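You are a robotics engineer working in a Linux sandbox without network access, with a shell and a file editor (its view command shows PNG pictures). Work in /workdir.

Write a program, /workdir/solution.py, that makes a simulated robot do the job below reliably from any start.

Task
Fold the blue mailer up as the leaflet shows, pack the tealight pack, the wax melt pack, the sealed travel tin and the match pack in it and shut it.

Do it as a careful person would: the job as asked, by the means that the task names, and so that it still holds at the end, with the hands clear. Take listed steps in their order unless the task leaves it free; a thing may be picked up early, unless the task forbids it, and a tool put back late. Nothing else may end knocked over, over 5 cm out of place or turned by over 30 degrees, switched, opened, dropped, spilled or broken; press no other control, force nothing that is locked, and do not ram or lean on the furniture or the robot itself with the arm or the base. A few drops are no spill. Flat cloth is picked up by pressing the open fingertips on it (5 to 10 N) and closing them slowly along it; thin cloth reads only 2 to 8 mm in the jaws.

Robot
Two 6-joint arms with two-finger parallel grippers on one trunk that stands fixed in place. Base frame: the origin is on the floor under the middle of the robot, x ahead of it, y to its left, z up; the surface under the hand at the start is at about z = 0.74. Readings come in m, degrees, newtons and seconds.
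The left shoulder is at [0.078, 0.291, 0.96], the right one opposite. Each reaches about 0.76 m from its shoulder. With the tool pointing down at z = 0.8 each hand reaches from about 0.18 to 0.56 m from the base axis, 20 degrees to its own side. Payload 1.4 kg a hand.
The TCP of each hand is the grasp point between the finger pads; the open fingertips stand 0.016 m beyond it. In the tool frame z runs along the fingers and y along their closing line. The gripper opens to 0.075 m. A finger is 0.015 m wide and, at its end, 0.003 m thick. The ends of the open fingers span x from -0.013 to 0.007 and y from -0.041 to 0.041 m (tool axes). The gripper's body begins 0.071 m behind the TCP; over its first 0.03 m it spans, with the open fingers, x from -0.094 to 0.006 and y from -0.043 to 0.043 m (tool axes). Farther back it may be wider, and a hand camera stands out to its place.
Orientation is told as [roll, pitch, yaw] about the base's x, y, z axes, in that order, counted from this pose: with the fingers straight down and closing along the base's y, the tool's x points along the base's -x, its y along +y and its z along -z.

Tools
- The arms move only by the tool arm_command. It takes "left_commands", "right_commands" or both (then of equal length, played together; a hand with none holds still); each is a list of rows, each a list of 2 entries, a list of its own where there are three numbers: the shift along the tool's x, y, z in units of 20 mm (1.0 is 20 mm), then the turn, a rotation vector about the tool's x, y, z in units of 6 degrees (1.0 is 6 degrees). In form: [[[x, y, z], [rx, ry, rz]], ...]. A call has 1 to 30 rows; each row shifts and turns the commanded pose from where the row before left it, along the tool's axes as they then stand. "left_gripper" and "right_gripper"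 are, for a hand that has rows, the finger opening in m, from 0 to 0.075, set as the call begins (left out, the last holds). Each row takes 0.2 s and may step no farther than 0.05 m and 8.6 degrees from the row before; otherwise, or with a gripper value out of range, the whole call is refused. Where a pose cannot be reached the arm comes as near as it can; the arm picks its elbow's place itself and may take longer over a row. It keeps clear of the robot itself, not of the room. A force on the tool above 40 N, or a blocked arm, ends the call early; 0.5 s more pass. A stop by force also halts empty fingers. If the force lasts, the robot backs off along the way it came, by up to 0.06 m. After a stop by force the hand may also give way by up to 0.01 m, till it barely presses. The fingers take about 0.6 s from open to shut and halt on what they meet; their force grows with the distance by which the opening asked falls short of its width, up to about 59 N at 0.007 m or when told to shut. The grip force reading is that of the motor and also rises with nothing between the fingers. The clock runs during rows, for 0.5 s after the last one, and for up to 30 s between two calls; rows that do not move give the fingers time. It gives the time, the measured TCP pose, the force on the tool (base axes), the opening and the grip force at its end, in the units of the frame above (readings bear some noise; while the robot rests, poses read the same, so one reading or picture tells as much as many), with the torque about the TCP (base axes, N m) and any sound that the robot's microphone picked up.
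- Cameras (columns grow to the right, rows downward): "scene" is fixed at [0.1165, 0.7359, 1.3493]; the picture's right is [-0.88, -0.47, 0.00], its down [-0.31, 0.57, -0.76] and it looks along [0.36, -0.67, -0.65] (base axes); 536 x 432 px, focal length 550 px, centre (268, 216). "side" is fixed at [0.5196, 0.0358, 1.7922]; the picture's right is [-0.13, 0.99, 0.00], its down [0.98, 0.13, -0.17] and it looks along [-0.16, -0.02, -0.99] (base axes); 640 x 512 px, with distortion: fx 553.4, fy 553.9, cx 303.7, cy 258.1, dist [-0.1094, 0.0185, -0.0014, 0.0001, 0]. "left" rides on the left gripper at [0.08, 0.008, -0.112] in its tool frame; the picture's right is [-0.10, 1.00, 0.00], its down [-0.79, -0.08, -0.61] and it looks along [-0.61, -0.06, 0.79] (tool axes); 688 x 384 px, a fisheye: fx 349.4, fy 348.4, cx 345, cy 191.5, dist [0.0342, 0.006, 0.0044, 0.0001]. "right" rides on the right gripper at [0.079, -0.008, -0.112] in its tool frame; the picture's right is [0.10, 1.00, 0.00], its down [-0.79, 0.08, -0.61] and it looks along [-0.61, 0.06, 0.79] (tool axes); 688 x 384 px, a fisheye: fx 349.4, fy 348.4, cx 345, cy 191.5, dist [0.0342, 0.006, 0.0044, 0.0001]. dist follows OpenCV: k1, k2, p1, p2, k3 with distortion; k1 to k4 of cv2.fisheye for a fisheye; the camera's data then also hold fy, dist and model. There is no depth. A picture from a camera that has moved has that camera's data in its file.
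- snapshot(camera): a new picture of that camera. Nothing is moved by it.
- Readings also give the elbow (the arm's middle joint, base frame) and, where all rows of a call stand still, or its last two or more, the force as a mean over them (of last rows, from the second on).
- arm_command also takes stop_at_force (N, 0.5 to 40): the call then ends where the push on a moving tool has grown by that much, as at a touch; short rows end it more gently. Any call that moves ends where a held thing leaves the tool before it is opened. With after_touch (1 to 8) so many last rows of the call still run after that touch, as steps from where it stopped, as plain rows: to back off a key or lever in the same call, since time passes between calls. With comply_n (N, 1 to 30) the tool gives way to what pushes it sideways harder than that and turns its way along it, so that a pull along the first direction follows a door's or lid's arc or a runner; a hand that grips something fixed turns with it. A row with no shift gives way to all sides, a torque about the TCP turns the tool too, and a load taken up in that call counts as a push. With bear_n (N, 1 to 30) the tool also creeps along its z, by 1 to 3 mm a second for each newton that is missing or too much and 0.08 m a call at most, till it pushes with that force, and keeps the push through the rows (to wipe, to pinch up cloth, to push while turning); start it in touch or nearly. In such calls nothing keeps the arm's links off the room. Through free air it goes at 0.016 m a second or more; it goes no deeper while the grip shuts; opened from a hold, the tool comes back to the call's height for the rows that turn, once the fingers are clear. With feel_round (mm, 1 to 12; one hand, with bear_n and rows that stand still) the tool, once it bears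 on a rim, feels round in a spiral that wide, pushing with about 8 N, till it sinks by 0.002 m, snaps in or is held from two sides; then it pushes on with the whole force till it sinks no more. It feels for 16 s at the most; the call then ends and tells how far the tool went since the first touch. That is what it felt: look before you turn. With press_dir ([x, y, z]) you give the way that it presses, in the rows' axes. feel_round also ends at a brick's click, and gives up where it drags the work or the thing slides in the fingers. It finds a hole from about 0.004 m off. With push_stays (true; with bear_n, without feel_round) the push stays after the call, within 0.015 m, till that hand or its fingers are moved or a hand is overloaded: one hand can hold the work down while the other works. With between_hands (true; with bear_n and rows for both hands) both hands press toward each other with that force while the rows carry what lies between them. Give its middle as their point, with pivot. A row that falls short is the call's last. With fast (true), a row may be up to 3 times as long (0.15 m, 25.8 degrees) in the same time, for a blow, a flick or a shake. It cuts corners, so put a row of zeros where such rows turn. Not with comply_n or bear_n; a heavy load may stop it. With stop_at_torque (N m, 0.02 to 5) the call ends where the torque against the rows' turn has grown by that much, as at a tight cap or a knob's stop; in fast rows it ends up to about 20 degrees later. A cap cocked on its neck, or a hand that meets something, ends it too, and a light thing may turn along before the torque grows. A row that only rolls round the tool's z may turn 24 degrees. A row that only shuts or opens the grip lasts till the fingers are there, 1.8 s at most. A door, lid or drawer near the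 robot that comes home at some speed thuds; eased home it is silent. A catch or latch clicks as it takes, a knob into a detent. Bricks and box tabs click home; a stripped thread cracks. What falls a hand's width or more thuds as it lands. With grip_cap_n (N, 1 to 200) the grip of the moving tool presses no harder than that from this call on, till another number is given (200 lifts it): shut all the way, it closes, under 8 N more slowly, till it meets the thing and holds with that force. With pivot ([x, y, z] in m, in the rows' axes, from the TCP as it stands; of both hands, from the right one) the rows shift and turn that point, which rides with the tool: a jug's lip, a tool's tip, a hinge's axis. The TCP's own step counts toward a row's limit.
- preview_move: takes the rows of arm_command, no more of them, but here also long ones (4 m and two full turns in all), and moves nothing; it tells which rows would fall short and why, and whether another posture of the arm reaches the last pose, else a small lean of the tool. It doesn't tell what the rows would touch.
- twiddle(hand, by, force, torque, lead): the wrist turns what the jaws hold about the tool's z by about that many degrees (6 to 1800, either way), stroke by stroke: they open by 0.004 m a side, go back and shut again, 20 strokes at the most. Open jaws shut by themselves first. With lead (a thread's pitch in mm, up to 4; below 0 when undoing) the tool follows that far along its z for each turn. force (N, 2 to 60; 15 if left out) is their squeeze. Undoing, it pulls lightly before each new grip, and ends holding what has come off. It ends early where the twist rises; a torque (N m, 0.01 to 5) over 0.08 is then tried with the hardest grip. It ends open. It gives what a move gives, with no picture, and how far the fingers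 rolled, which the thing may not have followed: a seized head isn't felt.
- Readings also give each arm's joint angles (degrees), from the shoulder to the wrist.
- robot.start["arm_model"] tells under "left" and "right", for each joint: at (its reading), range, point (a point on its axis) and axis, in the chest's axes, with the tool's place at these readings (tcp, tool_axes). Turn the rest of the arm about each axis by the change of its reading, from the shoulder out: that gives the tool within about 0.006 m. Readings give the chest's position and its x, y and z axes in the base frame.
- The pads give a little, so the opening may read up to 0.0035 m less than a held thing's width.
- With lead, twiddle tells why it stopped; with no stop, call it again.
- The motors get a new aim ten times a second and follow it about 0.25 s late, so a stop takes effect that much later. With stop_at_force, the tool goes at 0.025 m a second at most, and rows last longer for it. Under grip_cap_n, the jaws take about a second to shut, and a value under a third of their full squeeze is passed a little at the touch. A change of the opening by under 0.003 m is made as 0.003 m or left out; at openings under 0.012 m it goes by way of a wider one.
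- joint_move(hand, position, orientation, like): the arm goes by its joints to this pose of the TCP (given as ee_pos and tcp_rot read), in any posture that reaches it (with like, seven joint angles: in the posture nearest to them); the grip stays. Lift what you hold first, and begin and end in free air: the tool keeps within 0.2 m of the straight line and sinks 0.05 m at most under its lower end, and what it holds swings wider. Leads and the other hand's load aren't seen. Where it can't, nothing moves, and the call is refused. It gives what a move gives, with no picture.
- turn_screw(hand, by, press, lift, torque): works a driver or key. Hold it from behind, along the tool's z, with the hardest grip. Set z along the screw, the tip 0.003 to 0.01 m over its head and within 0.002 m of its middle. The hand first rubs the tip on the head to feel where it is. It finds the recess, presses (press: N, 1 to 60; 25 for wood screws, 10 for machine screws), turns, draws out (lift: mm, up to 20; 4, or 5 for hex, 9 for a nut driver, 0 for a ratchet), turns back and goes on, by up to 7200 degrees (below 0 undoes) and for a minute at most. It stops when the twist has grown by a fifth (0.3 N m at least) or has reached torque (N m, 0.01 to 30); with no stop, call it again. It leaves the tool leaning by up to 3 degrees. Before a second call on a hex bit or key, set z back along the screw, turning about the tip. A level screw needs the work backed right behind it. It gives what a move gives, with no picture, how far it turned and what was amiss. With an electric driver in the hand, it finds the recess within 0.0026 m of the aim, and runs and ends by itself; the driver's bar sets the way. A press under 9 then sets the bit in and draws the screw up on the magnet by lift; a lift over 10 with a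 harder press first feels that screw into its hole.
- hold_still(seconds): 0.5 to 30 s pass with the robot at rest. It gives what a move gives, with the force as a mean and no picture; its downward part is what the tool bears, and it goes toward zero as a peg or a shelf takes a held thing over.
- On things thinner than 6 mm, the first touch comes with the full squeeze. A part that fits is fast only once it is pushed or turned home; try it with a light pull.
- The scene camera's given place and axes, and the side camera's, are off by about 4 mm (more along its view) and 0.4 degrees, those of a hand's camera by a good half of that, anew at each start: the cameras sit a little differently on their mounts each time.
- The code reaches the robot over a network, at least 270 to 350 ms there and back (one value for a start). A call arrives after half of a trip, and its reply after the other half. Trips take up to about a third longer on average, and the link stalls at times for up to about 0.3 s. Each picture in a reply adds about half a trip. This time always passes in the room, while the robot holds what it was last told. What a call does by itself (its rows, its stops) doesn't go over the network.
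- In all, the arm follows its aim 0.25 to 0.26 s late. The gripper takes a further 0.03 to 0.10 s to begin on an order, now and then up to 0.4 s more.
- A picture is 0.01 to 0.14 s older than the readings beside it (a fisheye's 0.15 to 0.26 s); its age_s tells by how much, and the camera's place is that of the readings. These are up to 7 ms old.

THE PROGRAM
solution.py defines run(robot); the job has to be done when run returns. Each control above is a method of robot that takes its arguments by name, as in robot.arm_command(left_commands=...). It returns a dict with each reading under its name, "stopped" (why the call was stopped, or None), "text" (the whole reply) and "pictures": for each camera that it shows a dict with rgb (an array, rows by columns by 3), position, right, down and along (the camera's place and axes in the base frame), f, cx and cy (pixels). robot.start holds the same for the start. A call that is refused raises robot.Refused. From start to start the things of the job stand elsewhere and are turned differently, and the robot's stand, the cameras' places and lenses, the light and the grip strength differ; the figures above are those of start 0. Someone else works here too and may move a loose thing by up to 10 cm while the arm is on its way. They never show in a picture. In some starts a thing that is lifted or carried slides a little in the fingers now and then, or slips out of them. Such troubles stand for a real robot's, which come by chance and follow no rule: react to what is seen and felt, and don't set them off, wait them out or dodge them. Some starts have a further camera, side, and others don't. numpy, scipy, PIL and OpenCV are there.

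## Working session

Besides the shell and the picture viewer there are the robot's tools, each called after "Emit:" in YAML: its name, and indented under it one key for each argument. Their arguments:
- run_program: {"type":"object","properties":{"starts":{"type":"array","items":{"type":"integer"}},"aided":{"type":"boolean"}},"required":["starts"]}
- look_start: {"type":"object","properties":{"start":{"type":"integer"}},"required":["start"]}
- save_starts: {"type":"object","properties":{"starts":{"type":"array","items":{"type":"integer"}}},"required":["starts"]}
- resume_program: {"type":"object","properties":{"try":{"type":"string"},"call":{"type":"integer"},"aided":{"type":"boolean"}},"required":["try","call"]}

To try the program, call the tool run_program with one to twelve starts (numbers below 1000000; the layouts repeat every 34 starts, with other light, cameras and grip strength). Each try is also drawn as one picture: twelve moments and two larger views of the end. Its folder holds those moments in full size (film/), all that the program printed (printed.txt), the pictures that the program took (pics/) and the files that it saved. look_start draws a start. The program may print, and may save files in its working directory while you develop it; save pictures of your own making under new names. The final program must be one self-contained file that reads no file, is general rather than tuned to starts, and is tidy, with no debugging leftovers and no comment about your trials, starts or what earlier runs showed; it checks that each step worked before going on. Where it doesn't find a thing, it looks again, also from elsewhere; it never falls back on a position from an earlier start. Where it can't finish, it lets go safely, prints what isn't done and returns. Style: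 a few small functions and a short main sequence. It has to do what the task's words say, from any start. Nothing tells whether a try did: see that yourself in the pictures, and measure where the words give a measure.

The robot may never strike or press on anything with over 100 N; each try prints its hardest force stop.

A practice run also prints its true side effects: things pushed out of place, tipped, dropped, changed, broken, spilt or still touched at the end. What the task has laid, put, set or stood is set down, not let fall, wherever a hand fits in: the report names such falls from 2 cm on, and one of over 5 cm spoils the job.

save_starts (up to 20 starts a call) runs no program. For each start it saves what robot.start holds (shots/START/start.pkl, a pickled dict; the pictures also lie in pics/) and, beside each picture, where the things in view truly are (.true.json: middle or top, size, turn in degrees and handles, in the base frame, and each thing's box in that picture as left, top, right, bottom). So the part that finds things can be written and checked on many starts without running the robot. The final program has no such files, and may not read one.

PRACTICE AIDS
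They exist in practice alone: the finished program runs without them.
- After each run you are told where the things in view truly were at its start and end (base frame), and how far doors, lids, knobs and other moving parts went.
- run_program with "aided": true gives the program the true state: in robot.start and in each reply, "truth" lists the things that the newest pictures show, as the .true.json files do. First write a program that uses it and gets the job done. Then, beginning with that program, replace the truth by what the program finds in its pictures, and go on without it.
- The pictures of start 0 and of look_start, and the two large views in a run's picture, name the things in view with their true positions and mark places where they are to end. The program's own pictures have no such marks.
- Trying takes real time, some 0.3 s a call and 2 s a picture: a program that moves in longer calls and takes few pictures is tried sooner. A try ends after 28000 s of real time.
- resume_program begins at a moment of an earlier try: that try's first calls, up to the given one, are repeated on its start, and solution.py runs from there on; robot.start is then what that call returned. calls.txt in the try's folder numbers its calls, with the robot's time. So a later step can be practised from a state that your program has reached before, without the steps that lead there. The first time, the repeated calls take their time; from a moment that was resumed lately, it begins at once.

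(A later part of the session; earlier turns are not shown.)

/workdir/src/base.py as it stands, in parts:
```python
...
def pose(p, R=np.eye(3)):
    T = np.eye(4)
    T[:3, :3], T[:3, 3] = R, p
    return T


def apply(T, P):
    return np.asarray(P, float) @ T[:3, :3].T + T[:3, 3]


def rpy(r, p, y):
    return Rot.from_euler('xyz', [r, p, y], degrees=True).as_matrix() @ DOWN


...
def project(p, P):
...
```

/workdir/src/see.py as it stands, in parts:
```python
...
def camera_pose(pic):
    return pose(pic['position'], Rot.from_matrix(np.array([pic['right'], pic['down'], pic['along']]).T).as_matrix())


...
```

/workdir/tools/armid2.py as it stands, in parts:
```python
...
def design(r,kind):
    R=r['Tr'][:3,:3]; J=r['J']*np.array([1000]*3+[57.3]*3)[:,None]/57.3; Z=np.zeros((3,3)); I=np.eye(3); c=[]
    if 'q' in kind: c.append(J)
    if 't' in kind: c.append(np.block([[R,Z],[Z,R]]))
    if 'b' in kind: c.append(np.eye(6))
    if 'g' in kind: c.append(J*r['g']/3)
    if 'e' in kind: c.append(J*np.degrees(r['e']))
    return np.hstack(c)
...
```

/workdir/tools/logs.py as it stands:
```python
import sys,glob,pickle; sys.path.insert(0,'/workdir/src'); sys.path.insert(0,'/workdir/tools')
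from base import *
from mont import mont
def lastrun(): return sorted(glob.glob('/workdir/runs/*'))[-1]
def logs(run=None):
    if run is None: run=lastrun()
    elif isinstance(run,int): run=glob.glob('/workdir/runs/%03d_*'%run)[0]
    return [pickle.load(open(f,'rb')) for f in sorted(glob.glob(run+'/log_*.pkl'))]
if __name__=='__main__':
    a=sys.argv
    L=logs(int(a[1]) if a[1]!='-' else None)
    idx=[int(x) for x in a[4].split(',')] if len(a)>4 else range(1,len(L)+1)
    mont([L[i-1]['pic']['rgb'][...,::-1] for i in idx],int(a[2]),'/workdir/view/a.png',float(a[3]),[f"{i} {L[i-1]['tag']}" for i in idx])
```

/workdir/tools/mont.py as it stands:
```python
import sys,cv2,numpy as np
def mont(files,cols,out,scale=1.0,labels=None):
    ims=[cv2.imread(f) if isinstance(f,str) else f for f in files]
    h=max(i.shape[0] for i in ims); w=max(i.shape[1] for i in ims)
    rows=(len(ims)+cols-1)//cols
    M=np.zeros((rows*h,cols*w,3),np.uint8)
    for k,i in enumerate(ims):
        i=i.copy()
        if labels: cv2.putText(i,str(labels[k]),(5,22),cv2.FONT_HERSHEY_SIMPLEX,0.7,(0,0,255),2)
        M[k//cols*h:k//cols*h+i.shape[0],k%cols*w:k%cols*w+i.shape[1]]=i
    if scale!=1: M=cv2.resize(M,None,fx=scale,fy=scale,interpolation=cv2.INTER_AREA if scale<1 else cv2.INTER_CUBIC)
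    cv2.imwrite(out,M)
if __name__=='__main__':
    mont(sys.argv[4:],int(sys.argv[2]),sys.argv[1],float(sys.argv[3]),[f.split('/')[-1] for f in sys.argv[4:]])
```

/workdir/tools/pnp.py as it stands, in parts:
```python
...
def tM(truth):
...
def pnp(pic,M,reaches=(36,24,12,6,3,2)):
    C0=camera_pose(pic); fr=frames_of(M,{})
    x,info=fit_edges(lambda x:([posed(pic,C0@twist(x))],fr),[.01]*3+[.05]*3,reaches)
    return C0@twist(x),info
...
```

```bash
cd /workdir
python3 - <<'E'
import sys; sys.path.insert(0,'/workdir/tools')
from logs import *
ims=[]
for s in (4,13,20):
    L=logs(f'/workdir/runs/011_start{s}')
    for h,i in (('L',4),('R',32),('L',10),('R',38)):
        l=L[i]; w=l['w'][h]
        for sg in ((-1,1) if w>.01 else (0,)):
            P=[[x,sg*w/2+(sg*t if sg else t),z] for x,z in ((.007,.016),(-.006,.016),(.007,0)) for t in ((0,.0025) if sg else (-.0025,.0025))]
            uv=project(l['pic'],apply(l['read'][h],P)); c=np.int32(uv[0])
            im=cv2.resize(l['pic']['rgb'][c[1]-20:c[1]+40,c[0]-25:c[0]+25,::-1],None,fx=5,fy=5,interpolation=cv2.INTER_CUBIC)
            im=(255*(im/255.)**.7).astype(np.uint8)
            for u in uv: cv2.circle(im,tuple(np.int32((u-c+[25.5,20.5])*5)),2,(0,0,255),-1)
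            ims.append(im)
mont(ims,6,'view/a.png')
E
```

```text
(no output)
```

View /workdir/view/a.png

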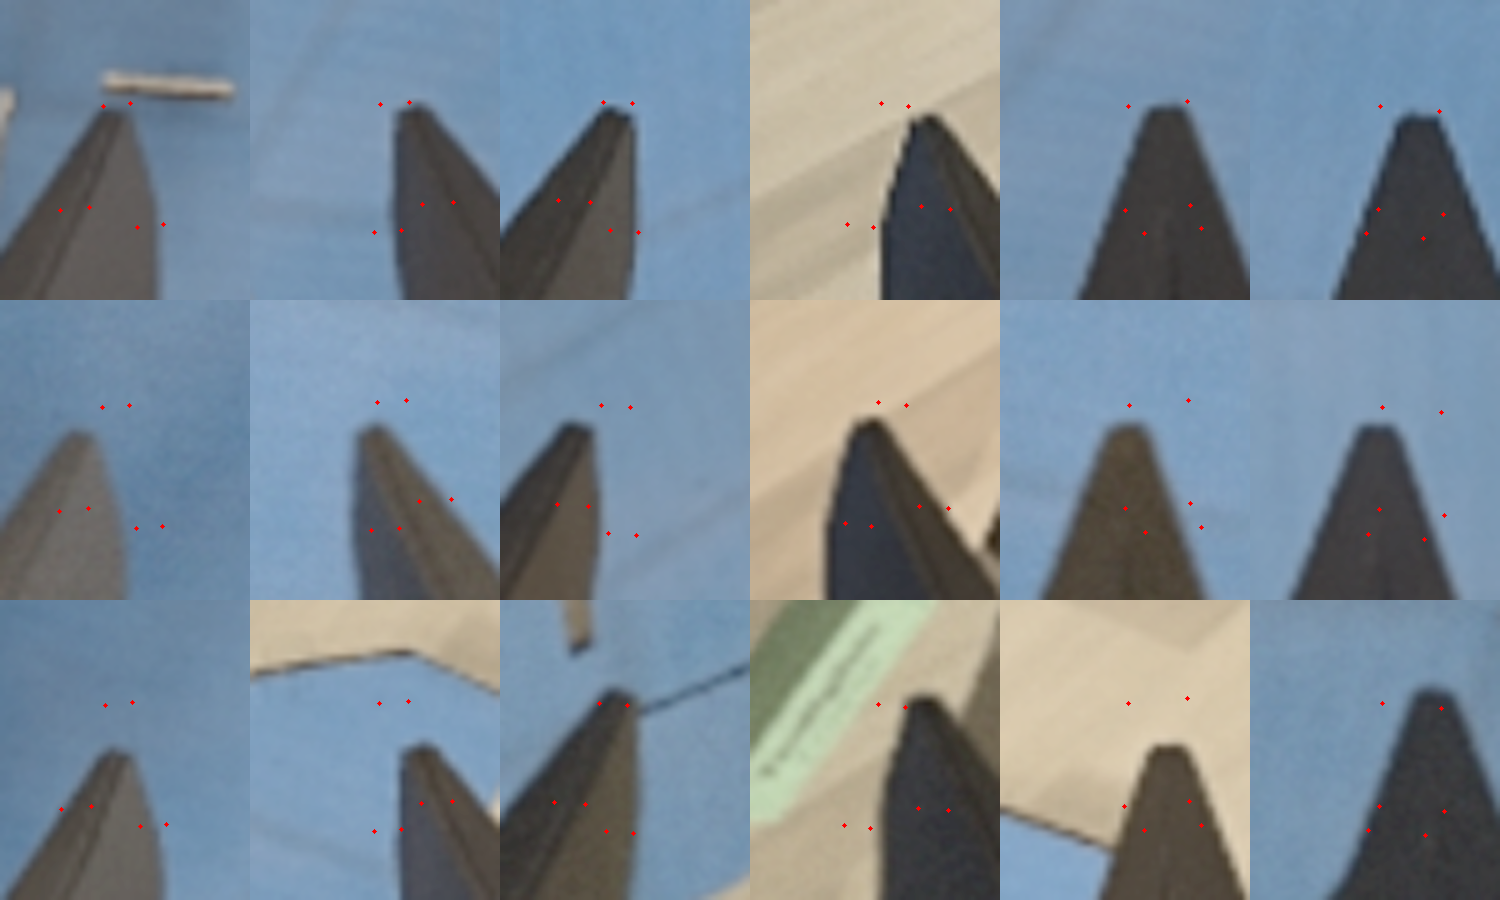

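```bash
cd /workdir; cat >> src/see.py <<'E'


def find_tip(pic, guess):
    """The pixel of the dark fingertip's apex near guess, or None."""
    u, v = np.int32(guess) - (24, 22)
    light = cv2.resize(pic['rgb'][v:v + 50, u:u + 48].max(2).astype(np.float32), None, fx=4, fy=4, interpolation=cv2.INTER_CUBIC)
    finger, ground = np.percentile(light[150:], 15), np.median(light[:30])
    if ground < 1.5 * finger + 10:
        return None
    _, labels = cv2.connectedComponents(np.uint8(light < (finger + ground) / 2))
    rows, cols = np.nonzero(labels == np.argmax(np.bincount(labels[-1], minlength=2)[1:]) + 1)
    if len(rows) < 800 or rows.min() < 8:
        return None
    top = rows < rows.min() + 10
    return np.array([u + (cols[top].mean() + 0.5) / 4 - 0.5, v + rows.min() / 4 - 0.5])
E
python3 - <<'E'
import sys; sys.path.insert(0,'/workdir/tools')
from pnp import *
from scipy.optimize import least_squares
def readT(d,n): return pose(d[n+'_ee_pos'],rpy(*d[n+'_tcp_rot']))
for n in ('left','right'):
    X=[];mounts=[]
    for s in range(34):
        d=pickle.load(open(f'shots/{s}/start.pkl','rb')); pic=d['pictures'][n]; T=readT(d,n)
        mounts.append(np.r_[(np.linalg.inv(T)@camera_pose(pic))[:3,3]*1000,pic['f'],pic['cx'],pic['cy']])
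        P=np.array([[.007,-.0385,.016],[.007,.0385,.016]]); uv=project(pic,apply(T,P))
        t=[find_tip(pic,u) for u in uv]
        if any(a is None for a in t): continue
        r=least_squares(lambda x:(project(pic,apply(T,P+x/1000))-t).ravel(),np.zeros(3))
        X.append(np.r_[r.x,np.abs(r.fun).max()])
    X=np.array(X); g=X[:,3]<1.5; print(n,len(X),g.sum(),X[g].mean(0),X[g].std(0)); print(np.mean(mounts,0),np.std(mounts,0))
for s in (4,13,20):
    L=logs(f'/workdir/runs/011_start{s}')
    for h,ii in (('L',range(2,8)),('R',range(30,36))):
        o=[]
        for i in ii:
            l=L[i];pic=l['pic'];T=l['read'][h];uv=project(pic,apply(T,P));t=[find_tip(pic,u) for u in uv]
            if any(a is None for a in t): continue
            r=least_squares(lambda x:(project(pic,apply(T,P+x/1000))-t).ravel(),np.zeros(3)); o.append(np.r_[r.x,np.abs(r.fun).max()])
        print(s,h,len(o),np.median(o,0),np.std(o,0))
E
```

```text
left 34 34 [-0.13 -0.14 -2.5   0.22] [2.17 1.95 3.64 0.26]
[  79.48    7.87 -112.19  349.4   345.    191.5 ] [0.25 0.21 0.18 0.   0.   0.  ]
right 33 27 [ 0.25 -0.34 -2.93  0.27] [1.77 1.18 2.04 0.18]
[  79.49   -7.83 -112.43  349.4   345.    191.5 ] [0.23 0.24 0.17 0.   0.   0.  ]
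4 L 6 [ 2.48  0.95 -4.5   0.16] [0.11 0.15 0.23 0.14]
4 R 6 [ 3.56  0.68 -6.36  0.14] [0.21 0.26 0.15 0.07]
13 L 6 [ 0.92 -2.6  -4.54  0.17] [0.25 0.59 0.25 0.08]
13 R 6 [ 0.65 -2.83 -3.91  0.17] [0.1  0.08 0.15 0.12]
20 L 6 [ 0.01  0.9  -7.48  0.32] [0.46 0.41 0.13 0.77]
20 R 6 [ 4.    1.22 -4.62  0.09] [3.13 0.81 2.89 3.54]
```

```bash
cd /workdir; cat > tools/armid3.py <<'E'
import sys,io,contextlib; sys.path.insert(0,'/workdir/tools')
with contextlib.redirect_stdout(io.StringIO()):
    from armid2 import *
APEX=np.array([[.007,-.0385,.0133],[.007,.0385,.0133]])
for k,rs in G.items():
    o=[]
    for r in rs[:6]:
        pic=r['l']['pic'];T=r['Tr'];t=[find_tip(pic,u) for u in project(pic,apply(T,APEX))]
        if all(a is not None for a in t): o.append(least_squares(lambda x:(project(pic,apply(T,APEX+x/1000))-t).ravel(),np.zeros(3)).x)
    m=np.median(o,0)/1000
    for r in rs: r['Tt']=r['Tt']@pose(m)
    z=[[ (apply(r['Tt'],[[x,y,.016] for x in(-.005,.007) for y in(-.0018,.0018)])[:,2].min()-.7425)*1000 for r in rr] for rr in (rs[14:20],rs[22:28])]
    print(k,m*1000,'tip z over card',np.mean(z,1),np.std(z,1))
keys=list(G)
for own,shared in [('q',''),('q','e'),('q','g'),('q','ge'),('q','get'),('qt','ge'),('qb','ge'),('qg','e'),('qge',''),('qgeb','')]:
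    A=[];y=[];n=6*len(own)
    for i,k in enumerate(keys):
        for r in G[k]:
            a=np.zeros((6,n*6)); a[:,i*n:i*n+n]=design(r,own)
            A.append(np.hstack([a]+([design(r,shared)] if shared else []))*Wt[:,None]); y.append(err(r)*Wt)
    A=np.vstack(A);y=np.concatenate(y);x=np.linalg.solve(A.T@A+0.03*np.eye(A.shape[1]),A.T@y)
    print(own,shared,((y-A@x).reshape(-1,6)/Wt).std(0),x[n*6:])
    if own=='qge' or (own,shared)==('q','ge'): print(x[:n*6].reshape(6,-1).round(2))
print(np.mean([r['g'] for r in rows],0),np.std([r['g'] for r in rows],0))
E
python3 tools/armid3.py
```

```text
(4, 'L') [ 2.48  0.95 -1.8 ] tip z over card [-0.76 -0.58] [0.15 0.14]
(4, 'R') [ 3.56  0.68 -3.66] tip z over card [-0.8  -0.54] [0.13 0.07]
(13, 'L') [ 0.9  -2.61 -1.82] tip z over card [-0.32 -0.26] [0.24 0.19]
(13, 'R') [ 0.67 -2.84 -1.21] tip z over card [-0.38 -0.14] [0.39 0.11]
(20, 'L') [-0.02  0.9  -4.78] tip z over card [-1.53 -1.59] [0.28 0.19]
(20, 'R') [ 3.99  1.17 -1.68] tip z over card [-0.8  -1.02] [0.14 0.29]
q  [1.37 1.63 2.   0.22 0.17 0.19] []
q e [1.16 1.33 1.75 0.16 0.17 0.16] [0.32 0.08 0.03 0.04 0.11 0.13]
q g [1.18 1.64 1.85 0.2  0.21 0.19] [ 0.   -0.04  0.63  0.67 -1.63 -0.18]
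q ge [1.02 1.3  1.74 0.16 0.17 0.16] [ 0.    0.03  0.34  1.16 -0.34 -0.16  0.32  0.06  0.01  0.05  0.11  0.13]
[[ 1.36 -2.31  2.83 -4.77  1.17 -3.22]
 [ 1.08  0.1  -0.61 -0.37  3.25 -0.93]
 [-1.71  2.4  -4.02  4.76 -1.71 -2.26]
 [-0.57 -0.21  0.02  0.06  0.3   2.45]
 [ 0.37 -0.49  0.58 -1.24  2.15  2.81]
 [-0.84  0.4  -0.85  0.81 -0.11  2.04]]
q get [1.02 1.29 1.74 0.16 0.17 0.16] [-0.3   0.45  0.49 -0.1   0.    0.9   0.    0.04  0.28  1.34 -0.03 -0.16  0.32  0.06  0.02  0.05  0.11  0.13]
qt ge [0.87 1.3  1.41 0.17 0.17 0.16] [ 0.    0.04  0.43  1.29 -0.06 -0.2   0.31  0.06  0.01  0.05  0.12  0.13]
qb ge [0.6  0.86 0.43 0.12 0.11 0.14] [ 0.    0.21 -0.07  1.55  1.59  0.    0.31  0.07  0.03  0.04  0.1   0.11]
qg e [0.86 1.24 0.86 0.2  0.22 0.15] [0.32 0.06 0.02 0.05 0.11 0.12]
qge  [0.87 1.2  0.69 0.2  0.2  0.15] []
[[ 1.35 -4.37  3.77 -4.8   1.07 -3.19  0.    0.65 -0.23  1.88  2.04 -0.03  0.3   0.    0.04 -0.03  0.12  0.07]
 [ 1.08  0.23 -0.86 -0.39  3.26 -0.93  0.   -0.01  0.5   1.18 -1.07 -0.01  0.31  0.05  0.03  0.05  0.09  0.15]
 [-1.69  4.66 -5.08  4.88 -1.58 -2.27  0.   -0.64  0.96 -0.43 -2.06 -0.01  0.39  0.15 -0.04  0.15  0.19  0.11]
 [-0.57 -0.17 -0.01  0.04  0.29  2.45  0.    0.01  0.36  1.28 -0.75 -0.02  0.32  0.05  0.02  0.05  0.08  0.21]
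 [ 0.36 -0.84  0.1  -0.99  2.09  2.82  0.    0.12  0.68 -0.18  1.43 -0.04  0.25  0.02  0.01  0.03  0.14  0.05]
 [-0.84  0.55 -0.76  0.68 -0.09  2.04  0.   -0.02  0.27  2.14 -1.24 -0.02  0.36  0.05  0.05  0.02  0.08  0.17]]
qgeb  [0.58 0.83 0.39 0.11 0.1  0.13] []
[0.   9.63 4.59 0.54 0.13 0.  ] [0.   1.41 0.44 0.2  0.11 0.  ]
```

```bash
cd /workdir && ls -la . src tools runs && cat src/base.py
```

```text
.:
total 134480
drwxr-xr-x 10 agent agent      4096 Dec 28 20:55 .
drwxr-xr-x 22 root  root       4096 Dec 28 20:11 ..
drwxr-xr-x  2 agent agent      4096 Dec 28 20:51 __pycache__
drwxr-xr-x  2 agent agent      4096 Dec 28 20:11 pics
-rw-r--r--  1 agent agent 137642113 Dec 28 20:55 pnp.pkl
drwxr-xr-x 13 agent agent      4096 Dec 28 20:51 runs
drwxr-xr-x 36 agent agent      4096 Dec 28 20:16 shots
-rw-r--r--  1 agent agent      9474 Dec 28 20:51 solution.py
drwxr-xr-x  2 agent agent      4096 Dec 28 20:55 src
drwxr-xr-x  3 agent agent      4096 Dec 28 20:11 start0
drwxr-xr-x  2 agent agent      4096 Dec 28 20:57 tools
drwxr-xr-x  2 agent agent      4096 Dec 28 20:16 view

runs:
total 52
drwxr-xr-x 13 agent agent 4096 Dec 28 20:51 .
drwxr-xr-x 10 agent agent 4096 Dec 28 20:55 ..
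drwxr-xr-x  4 agent agent 4096 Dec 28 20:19 003_start4
drwxr-xr-x  4 agent agent 4096 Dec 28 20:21 004_start4
drwxr-xr-x  4 agent agent 4096 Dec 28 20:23 005_start4
drwxr-xr-x  4 agent agent 4096 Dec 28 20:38 006_start4
drwxr-xr-x  4 agent agent 4096 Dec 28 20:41 007_start4
drwxr-xr-x  4 agent agent 4096 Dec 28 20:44 008_start4
drwxr-xr-x  4 agent agent 4096 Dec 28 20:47 009_start11
drwxr-xr-x  4 agent agent 4096 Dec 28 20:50 010_start11
drwxr-xr-x  4 agent agent 4096 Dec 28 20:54 011_start13
drwxr-xr-x  4 agent agent 4096 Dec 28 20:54 011_start20
drwxr-xr-x  4 agent agent 4096 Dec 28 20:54 011_start4

src:
total 52
drwxr-xr-x  2 agent agent 4096 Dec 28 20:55 .
drwxr-xr-x 10 agent agent 4096 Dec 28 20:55 ..
-rw-r--r--  1 agent agent 6244 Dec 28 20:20 base.py
-rw-r--r--  1 agent agent 1957 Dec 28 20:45 blank.py
-rw-r--r--  1 agent agent 1525 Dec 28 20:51 dev.py
-rw-r--r--  1 agent agent  744 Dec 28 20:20 e1.py
-rw-r--r--  1 agent agent  702 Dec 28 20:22 e2.py
-rw-r--r--  1 agent agent  820 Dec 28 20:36 e3.py
-rw-r--r--  1 agent agent 1064 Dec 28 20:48 e4.py
-rw-r--r--  1 agent agent 1702 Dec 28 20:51 e5.py
-rw-r--r--  1 agent agent 6931 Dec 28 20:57 see.py

tools:
total 60
drwxr-xr-x  2 agent agent 4096 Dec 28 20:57 .
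drwxr-xr-x 10 agent agent 4096 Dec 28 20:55 ..
-rw-r--r--  1 agent agent 2258 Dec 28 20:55 armid.py
-rw-r--r--  1 agent agent 1898 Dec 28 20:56 armid2.py
-rw-r--r--  1 agent agent 1466 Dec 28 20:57 armid3.py
-rw-r--r--  1 agent agent  993 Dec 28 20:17 cam.py
-rw-r--r--  1 agent agent 1207 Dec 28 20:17 geo.py
-rw-r--r--  1 agent agent  299 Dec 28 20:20 kins.py
-rw-r--r--  1 agent agent  712 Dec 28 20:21 logs.py
-rwxr-xr-x  1 agent agent  271 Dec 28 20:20 mk.sh
-rw-r--r--  1 agent agent 5019 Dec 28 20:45 model.py
-rw-r--r--  1 agent agent  782 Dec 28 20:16 mont.py
-rw-r--r--  1 agent agent 2238 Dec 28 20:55 pnp.py
-rw-r--r--  1 agent agent  740 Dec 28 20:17 tab.py
import numpy as np
import cv2
from scipy.spatial.transform import Rotation as Rot

DOWN = np.diag([-1.0, 1.0, -1.0])


def unit(v):
    v = np.asarray(v, float)
    return v / np.linalg.norm(v)


def turn(axis, degrees):
    return Rot.from_rotvec(unit(axis) * np.radians(degrees)).as_matrix()


def pose(p, R=np.eye(3)):
    T = np.eye(4)
    T[:3, :3], T[:3, 3] = R, p
    return T


def apply(T, P):
    return np.asarray(P, float) @ T[:3, :3].T + T[:3, 3]


def rpy(r, p, y):
    return Rot.from_euler('xyz', [r, p, y], degrees=True).as_matrix() @ DOWN


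def rotvec(R):
    return Rot.from_matrix(R).as_rotvec()


def blend(A, B, s):
    w = rotvec(A[:3, :3].T @ B[:3, :3])
    return pose(A[:3, 3] + s * (B[:3, 3] - A[:3, 3]), A[:3, :3] @ Rot.from_rotvec(s * w).as_matrix())


def apart(A, B):
    return np.linalg.norm(A[:3, 3] - B[:3, 3]), np.degrees(np.linalg.norm(rotvec(A[:3, :3].T @ B[:3, :3])))


class Kin:
    def __init__(self, model, chest):
        use = [0, 1, 3, 4, 5, 6]
        self.at = np.radians(np.array(model['at'])[use])
        self.lo, self.hi = np.radians(np.array(model['range'])[use]).T
        self.point = np.array(model['point'])[use] + chest
        self.axis = np.array([unit(a) for a in np.array(model['axis'])[use]])
        R = Rot.from_matrix(np.array(model['tool_axes']).T).as_matrix()
        self.tool = pose(np.array(model['tcp']) + chest, R)
        self.K = [np.cross(np.eye(3), a) for a in self.axis]

    def fk(self, q):
        R, t, pts, axes = np.eye(3), np.zeros(3), [], []
        for K, a, p, d in zip(self.K, self.axis, self.point, q - self.at):
            pts.append(R @ p + t)
            axes.append(R @ a)
            J = np.eye(3) + np.sin(d) * K + (1 - np.cos(d)) * K @ K
            t, R = t + R @ (p - J @ p), R @ J
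        return pose(t, R) @ self.tool, np.array(pts), np.array(axes)

    def jac(self, q):
        T, pts, axes = self.fk(q)
        return T, np.vstack([np.cross(axes, T[:3, 3] - pts).T, axes.T])

    def ik(self, T, q=None):
        q = self.at.copy() if q is None else q.copy()
        for _ in range(60):
            F, J = self.jac(q)
            e = np.r_[T[:3, 3] - F[:3, 3], cv2.Rodrigues(T[:3, :3] @ F[:3, :3].T)[0].ravel()]
            if np.abs(e).max() < 1e-4:
                return q, np.degrees(min((q - self.lo).min(), (self.hi - q).min()))
            d = J.T @ np.linalg.solve(J @ J.T + 1e-4 * np.eye(6), e)
            q = np.clip(q + d * min(1, 0.4 / np.abs(d).max()), self.lo - 0.7, self.hi + 0.7)
        return q, -99.0


class Rig:
    def __init__(self, robot):
        self.robot, self.last = robot, robot.start
        self.cmd = {h: self.read(h) for h in 'LR'}

    def name(self, h):
        return 'left' if h == 'L' else 'right'

    def read(self, h):
        n = self.name(h)
        return pose(self.last[n + '_ee_pos'], rpy(*self.last[n + '_tcp_rot']))

    def force(self, h):
        n = self.name(h)
        return np.array(self.last.get(n + '_mean force', self.last[n + '_wrist_force']))

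    def width(self, h):
        return self.last[self.name(h) + '_grip_width']

    def joints(self, h):
        return np.radians(np.array(self.last[self.name(h) + '_joint angles'])[[0, 1, 3, 4, 5, 6]])

    def move(self, step=0.02, deg=6.0, grip=None, wait=0, **kw):
        paths = {h: kw.pop(h) for h in 'LR' if h in kw}
        paths = {h: [self.cmd[h]] + ([p] if isinstance(p, np.ndarray) else list(p)) for h, p in paths.items()}
        for h in grip or {}:
            paths.setdefault(h, [self.cmd[h]])
        n = max(2, max(len(p) for p in paths.values()))
        paths = {h: p + [p[-1]] * (n - len(p)) for h, p in paths.items()}
        way = {h: [p[0]] for h, p in paths.items()}
        for i in range(1, n):
            gaps = [apart(p[i - 1], p[i]) for p in paths.values()]
            k = max(1, *(int(np.ceil(max(d / step, a / deg) - 1e-6)) for d, a in gaps))
            for h, p in paths.items():
                way[h] += [blend(p[i - 1], p[i], (j + 1) / k) for j in range(k)]
        way = {h: w + [w[-1]] * wait for h, w in way.items()}
        total = len(next(iter(way.values()))) - 1
        for a in range(0, total, 30):
            args = dict(kw)
            for h, w in way.items():
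                w = w[a:a + 31]
                D = [np.linalg.inv(A) @ B for A, B in zip(w, w[1:])]
                args[self.name(h) + '_commands'] = [[(d[:3, 3] / 0.02).tolist(), (np.degrees(rotvec(d[:3, :3])) / 6).tolist()] for d in D]
                if grip and h in grip:
                    args[self.name(h) + '_gripper'] = float(grip[h])
                self.cmd[h] = w[-1]
            self.last = self.robot.arm_command(**args)
            odd = [l for l in self.last['text'].split('\n') if 'reach' in l or 'sound' in l or 'heard' in l]
            if odd or self.last['stopped']:
                print('  !!', self.last['clock'], self.last['stopped'], odd)
            if self.last['stopped']:
                for h in way:
                    self.cmd[h] = self.read(h)
                break
        return self.last

    def jump(self, h, T):
        e = Rot.from_matrix(T[:3, :3] @ DOWN).as_euler('xyz', degrees=True)
        self.last = self.robot.joint_move(hand=self.name(h), position=T[:3, 3].tolist(), orientation=e.tolist())
        self.cmd[h] = T

    def look(self, camera):
        r = self.robot.snapshot(camera=camera)
        self.truth = r.get('truth')
        return r['pictures'][camera]


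def project(p, P):
    d = np.asarray(P, float) - np.asarray(p['position'])
    x, y, z = d @ np.asarray(p['right']), d @ np.asarray(p['down']), d @ np.asarray(p['along'])
    if p.get('model') == 'fisheye':
        r = np.hypot(x, y) + 1e-12
        t, k = np.arctan2(r, z), p['dist']
        t = t * (1 + k[0] * t ** 2 + k[1] * t ** 4 + k[2] * t ** 6 + k[3] * t ** 8)
        u, v = x / r * t, y / r * t
    else:
        u, v = x / z, y / z
        if 'dist' in p:
            k1, k2, p1, p2, k3 = p['dist']
            r2 = u * u + v * v
            g = 1 + k1 * r2 + k2 * r2 ** 2 + k3 * r2 ** 3
            u, v = u * g + 2 * p1 * u * v + p2 * (r2 + 2 * u * u), v * g + p1 * (r2 + 2 * v * v) + 2 * p2 * u * v
    return np.stack([p['cx'] + p['f'] * u, p['cy'] + p.get('fy', p['f']) * v], -1)
```

```bash
cd /workdir && cat src/blank.py src/see.py src/dev.py tools/mk.sh
```

```text
from base import *

CARD = 0.0025


def mirrored(points):
    return points + [(-x, y) for x, y in points[::-1]]


def build_panels():
    """name -> (parent, point on the crease, its axis, outline) in mm, in the flat blank's frame."""
    X, Y = np.array([1.0, 0, 0]), np.array([0, 1.0, 0])
    panels = {
        'base': (None, None, None, mirrored([(93, -59), (93, 59)])),
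        'front': ('base', (0, -59), -X, mirrored([(0, -106), (6, -108), (9, -112), (10, -116.5), (90, -116.5), (90, -59)])),
        'back': ('base', (0, 59), X, mirrored([(90, 59), (90, 117)])),
        'lid': ('back', (0, 117), X, mirrored([(82, 117), (82, 231.4)])),
        'tuck': ('lid', (0, 231.4), X, mirrored([(77.5, 231.4), (77.5, 264), (75, 273), (69, 280), (60, 283)])),
    }
    ear = [(90, 62), (140, 62), (145, 66), (145, 98), (121, 112), (90, 115)]
    for side, s in (('L', -1), ('R', 1)):
        parts = {
            'outer': ('base', 93.2, [(93.2, -59.5), (151.2, -59.5), (151.2, 59.5), (93.2, 59.5)]),
            'top': ('outer' + side, 151.2, [(151.2, -55.5), (158, -55.5), (158, 55.5), (151.2, 55.5)]),
            'inner': ('top' + side, 158, [(158, -55.5), (214, -52.5), (214, 52.5), (158, 55.5)]),
            'fear': ('front', 90, [(x, -y) for x, y in ear[::-1]]),
            'bear': ('back', 90, ear),
            'wing': ('lid', 82, [(82, 120), (92, 122), (103, 129), (113, 139), (122, 152), (131, 168), (131, 207), (82, 225)]),
        }
        for name, (parent, x, outline) in parts.items():
            panels[name + side] = (parent, (s * x, 0), -s * Y, [(s * u, v) for u, v in outline][::s])
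    return panels


PANELS = build_panels()


def panel_poses(angles):
    poses = {'base': np.eye(4)}
    for name, (parent, point, axis, _) in PANELS.items():
        if parent:
            R, p = turn(axis, angles.get(name, 0.0)), np.array([*point, CARD * 500]) / 1000
            poses[name] = poses[parent] @ pose(p - R @ p, R)
    return poses
from base import *
from blank import *

SLOTS = [[(sx * 84, sy * 18.5), (sx * 84, sy * 43.5), (sx * 89, sy * 43.5), (sx * 89, sy * 18.5)][::sx * sy] for sx in (-1, 1) for sy in (-1, 1)]


def edge_samples(spacing=4.0):
    """Points along every panel's outline: panel number, point, direction of the edge."""
    rows = []
    for k, (name, panel) in enumerate(PANELS.items()):
        for outline in [panel[3]] + (SLOTS if name == 'base' else []):
            for a, b in zip(np.array(outline, float), np.roll(outline, -1, 0)):
                n = int(np.linalg.norm(b - a) / spacing)
                rows += [[k, *(a + (b - a) * (i + 0.5) / n) / 1000, CARD / 2, *unit(b - a), 0] for i in range(n)]
    rows = np.array(rows)
    return rows[:, 0].astype(int), rows[:, 1:4], rows[:, 4:]


def panel_masks():
    masks = np.zeros((len(PANELS), 900, 900), np.uint8)
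    for mask, (name, panel) in zip(masks, PANELS.items()):
        for outline, value in [(panel[3], 1)] + [(s, 0) for s in SLOTS if name == 'base']:
            cv2.fillPoly(mask, [np.int32((np.array(outline) + (225, 140)) * 32)], value, shift=4)
    return masks


EDGE_PANEL, EDGE_POINT, EDGE_ALONG = edge_samples()
MASKS = panel_masks()


def cast(frames, origin, rays):
    """For rays from origin: the number of the first panel met (-1: none) and how far along the ray it is."""
    first, depth = np.full(len(rays), -1), np.full(len(rays), np.inf)
    for k, T in enumerate(frames):
        o, d = T[:3, :3].T @ (origin - T[:3, 3]), rays @ T[:3, :3]
        t = (CARD / 2 - o[2]) / (d[:, 2] + 1e-12)
        cell = np.clip((o[:2] + t[:, None] * d[:, :2] + (0.225, 0.14)) * 2000 + 0.5, 0, 899).astype(int)
        hit = (t > 0) & (t < depth) & (MASKS[k, cell[:, 1], cell[:, 0]] > 0)
        first[hit], depth[hit] = k, t[hit]
    return first, depth


def frames_of(M, angles):
    return np.array([M @ T for T in panel_poses(angles).values()])


def camera_pose(pic):
    return pose(pic['position'], Rot.from_matrix(np.array([pic['right'], pic['down'], pic['along']]).T).as_matrix())


def posed(pic, C):
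    return dict(pic, position=C[:3, 3], right=C[:3, 0], down=C[:3, 1], along=C[:3, 2])


def sample(image, uv):
    uv = uv.astype(np.float32)
    return cv2.remap(image, uv[..., 0], uv[..., 1], cv2.INTER_LINEAR, borderMode=cv2.BORDER_REPLICATE)


def blueness(rgb):
    rgb = rgb.astype(np.float32)
    return (rgb[..., 2] - rgb[..., 0]) / (rgb[..., 2] + rgb[..., 0] + 12)


def find_edges(pic, frames, reach):
    """Seeks the blank's visible outline in a picture, up to reach pixels from where the model puts it."""
    F, eye = frames[EDGE_PANEL], np.asarray(pic['position'])
    R = F[:, :3, :3]
    P = np.einsum('nij,nj->ni', R, EDGE_POINT) + F[:, :3, 3]
    along, normal = np.einsum('nij,nj->ni', R, EDGE_ALONG), R[:, :, 2]
    out = np.cross(P - eye, along)
    out *= (np.sign(np.sum(out * np.cross(along, normal), 1)) / (np.linalg.norm(out, axis=1) + 1e-12))[:, None]
    face = np.sign(np.sum(out * normal, 1))[:, None] * CARD / 2
    own, near = cast(frames, eye, P - 0.0012 * out - eye)
    behind, _ = cast(frames, eye, P + 0.002 * out - eye)
    P = P + face * normal
    uv = project(pic, P)
    t = project(pic, P + 0.001 * along) - uv
    n = np.c_[t[:, 1], -t[:, 0]] / (np.linalg.norm(t, axis=1, keepdims=True) + 1e-9)
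    n *= np.sign(np.sum(n * (project(pic, P + 0.001 * out) - uv), 1))[:, None]
    h, w = pic['rgb'].shape[:2]
    ok = (own == EDGE_PANEL) & (behind < 0) & (uv > 3).all(1) & (uv < (w - 4, h - 4)).all(1) & ((P - eye) @ pic['along'] > 0.02)
    if ok.sum() < 5:
        return None
    i = np.flatnonzero(ok)
    s = np.arange(-reach - 3, reach + 3.1, 0.5)
    side = np.c_[n[i, 1], -n[i, 0]][:, None]
    line = uv[i, None] + s[None, :, None] * n[i, None]
    rgb = sum(sample(pic['rgb'], line + d * side).astype(np.float32) for d in (-1, 0, 1)) / 3
    blue, red = blueness(rgb), rgb[..., 0]
    fall = (blue[:, 2:-10] - blue[:, 10:-2]) * (blue[:, :-12] > 0.06) * (blue[:, 12:] < -0.03) * (red[:, 12:] > 50)
    j = np.argmax(fall * np.exp(-0.25 * (s[6:-6] / reach) ** 2), 1)
    rows = np.arange(len(i))[:, None]
    window = (rgb[..., 0] - 0.5 * rgb[..., 2])[rows, j[:, None] + np.arange(13)]
    low, high = window[:, :6].min(1, keepdims=True), window[:, 7:].max(1, keepdims=True)
    rise = np.clip((window - low) / (high - low + 1e-6), 0, 1)
    rise[np.arange(13) < np.argmin(window[:, :6], 1)[:, None]] = 0
    rise[np.arange(13) > 7 + np.argmax(window[:, 7:], 1)[:, None]] = 1
    offset = s[6 + j] + 3.25 - 0.5 * rise.sum(1)
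    good = fall[rows[:, 0], j] > 0.12
    i, offset = i[good], offset[good]
    return dict(panel=EDGE_PANEL[i], point=EDGE_POINT[i] + face[i] * [0, 0, 1], uv=uv[i] + offset[:, None] * n[i], normal=n[i], sought=int(ok.sum()))


def edge_misfit(pic, frames, e):
    F = frames[e['panel']]
    P = np.einsum('nij,nj->ni', F[:, :3, :3], e['point']) + F[:, :3, 3]
    return np.sum((project(pic, P) - e['uv']) * e['normal'], 1)


def twist(x):
    return pose(x[:3], Rot.from_rotvec(x[3:6]).as_matrix())


def fit_edges(model, spread, reaches, x=None):
    """Robust fit of the parameters x (prior: zero +- spread); model(x) gives the pictures and the panels' frames."""
    spread = np.asarray(spread, float)
    x = np.zeros(len(spread)) if x is None else x.copy()
    for reach in reaches:
        pics, frames = model(x)
        edges = [find_edges(p, frames, reach) for p in pics]

        def misfit(x):
            pics, frames = model(x)
            return np.concatenate([edge_misfit(p, frames, e) for p, e in zip(pics, edges) if e] + [[]])
        r0, x0 = misfit(x), x.copy()
        J = np.array([(misfit(x + d) - r0) / 1e-3 for d in np.diag(spread * 1e-3)]).T
        for scale in np.geomspace(reach / 2, max(0.5, reach / 8), 8):
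            r = r0 + J @ ((x - x0) / spread)
            w = 0.25 / (1 + (r / scale) ** 2) ** 2 / max(1, scale) ** 2
            H = J.T @ (J * w[:, None]) + np.eye(len(x))
            x = x - spread * np.linalg.solve(H, J.T @ (w * r) + x / spread)
    r = misfit(x)
    return x, dict(cov=np.linalg.inv(H) * np.outer(spread, spread), r=r, edges=edges, good=int((abs(r) < 1.2).sum()))


def find_tip(pic, guess):
    """The pixel of the dark fingertip's apex near guess, or None."""
    u, v = np.int32(guess) - (24, 22)
    light = cv2.resize(pic['rgb'][v:v + 50, u:u + 48].max(2).astype(np.float32), None, fx=4, fy=4, interpolation=cv2.INTER_CUBIC)
    finger, ground = np.percentile(light[150:], 15), np.median(light[:30])
    if ground < 1.5 * finger + 10:
        return None
    _, labels = cv2.connectedComponents(np.uint8(light < (finger + ground) / 2))
    rows, cols = np.nonzero(labels == np.argmax(np.bincount(labels[-1], minlength=2)[1:]) + 1)
    if len(rows) < 800 or rows.min() < 8:
        return None
    top = rows < rows.min() + 10
    return np.array([u + (cols[top].mean() + 0.5) / 4 - 0.5, v + rows.min() / 4 - 0.5])
import pickle
LOG = []
np.set_printoptions(precision=4, suppress=True, linewidth=200)
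def shot(rig, cam, tag=''):
    p = rig.look(cam)
    LOG.append(dict(tag=tag, cam=cam, pic=p, truth=rig.truth, read={h: rig.read(h) for h in 'LR'}, cmd=dict(rig.cmd), w={h: rig.width(h) for h in 'LR'}, q={h: rig.joints(h) for h in 'LR'}))
    pickle.dump(LOG[-1], open('log_%03d.pkl' % len(LOG), 'wb'))
    if rig.truth and tag not in ("free","press"):
        print(len(LOG), tag, cam, angles(rig.truth))
    return p
def angles(truth):
    o = []
    for t in truth:
        if t['name'] == 'blue mailer':
            o.insert(0, 'M%s y%s t%s' % (t['centre'], t['yaw'], t['tilt']))
        elif 'now' in t:
            if abs(t["now"]) >= 1.5: o.append("%s=%d" % (''.join(w[0] for w in t['name'].split()[2:]), t['now']))
    return ' '.join(o)
def say(rig, tag, hs='LR'):
    s = '%6.1f %-14s' % (rig.last['clock'], tag)
    for h in hs:
        T = rig.read(h); d = T[:3, 3] - rig.cmd[h][:3, 3]
        s += ' | %s %s d%s r%s F%s w%.1f' % (h, np.round(T[:3, 3] * 1000, 1), np.round(d * 1000, 1), np.round(np.degrees(rotvec(T[:3, :3] @ rig.cmd[h][:3, :3].T)), 1), np.round(rig.force(h), 1), rig.width(h) * 1000)
    print(s)
TIP = np.array([0.001, 0.0, 0.016])
def truthM(truth):
    m = [t for t in truth if t['name'] == 'blue mailer'][0]
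    return pose([m['centre'][0], m['centre'][1], 0.74], turn([0, 0, 1], m['yaw']))
def at(M, p, R, s=0, w=0.075):
    return pose(apply(M, np.array(p) / 1000.) - R @ (TIP + [0, s * w / 2, 0]), R)
#!/bin/bash
# usage: mk.sh file...  -> concatenates src files into solution.py
cd /workdir; : > solution.py; for f in "$@"; do grep -v '^from base import\|^from see import\|^from dev import' $f >> solution.py; echo >> solution.py; done; python3 -m py_compile solution.py
```

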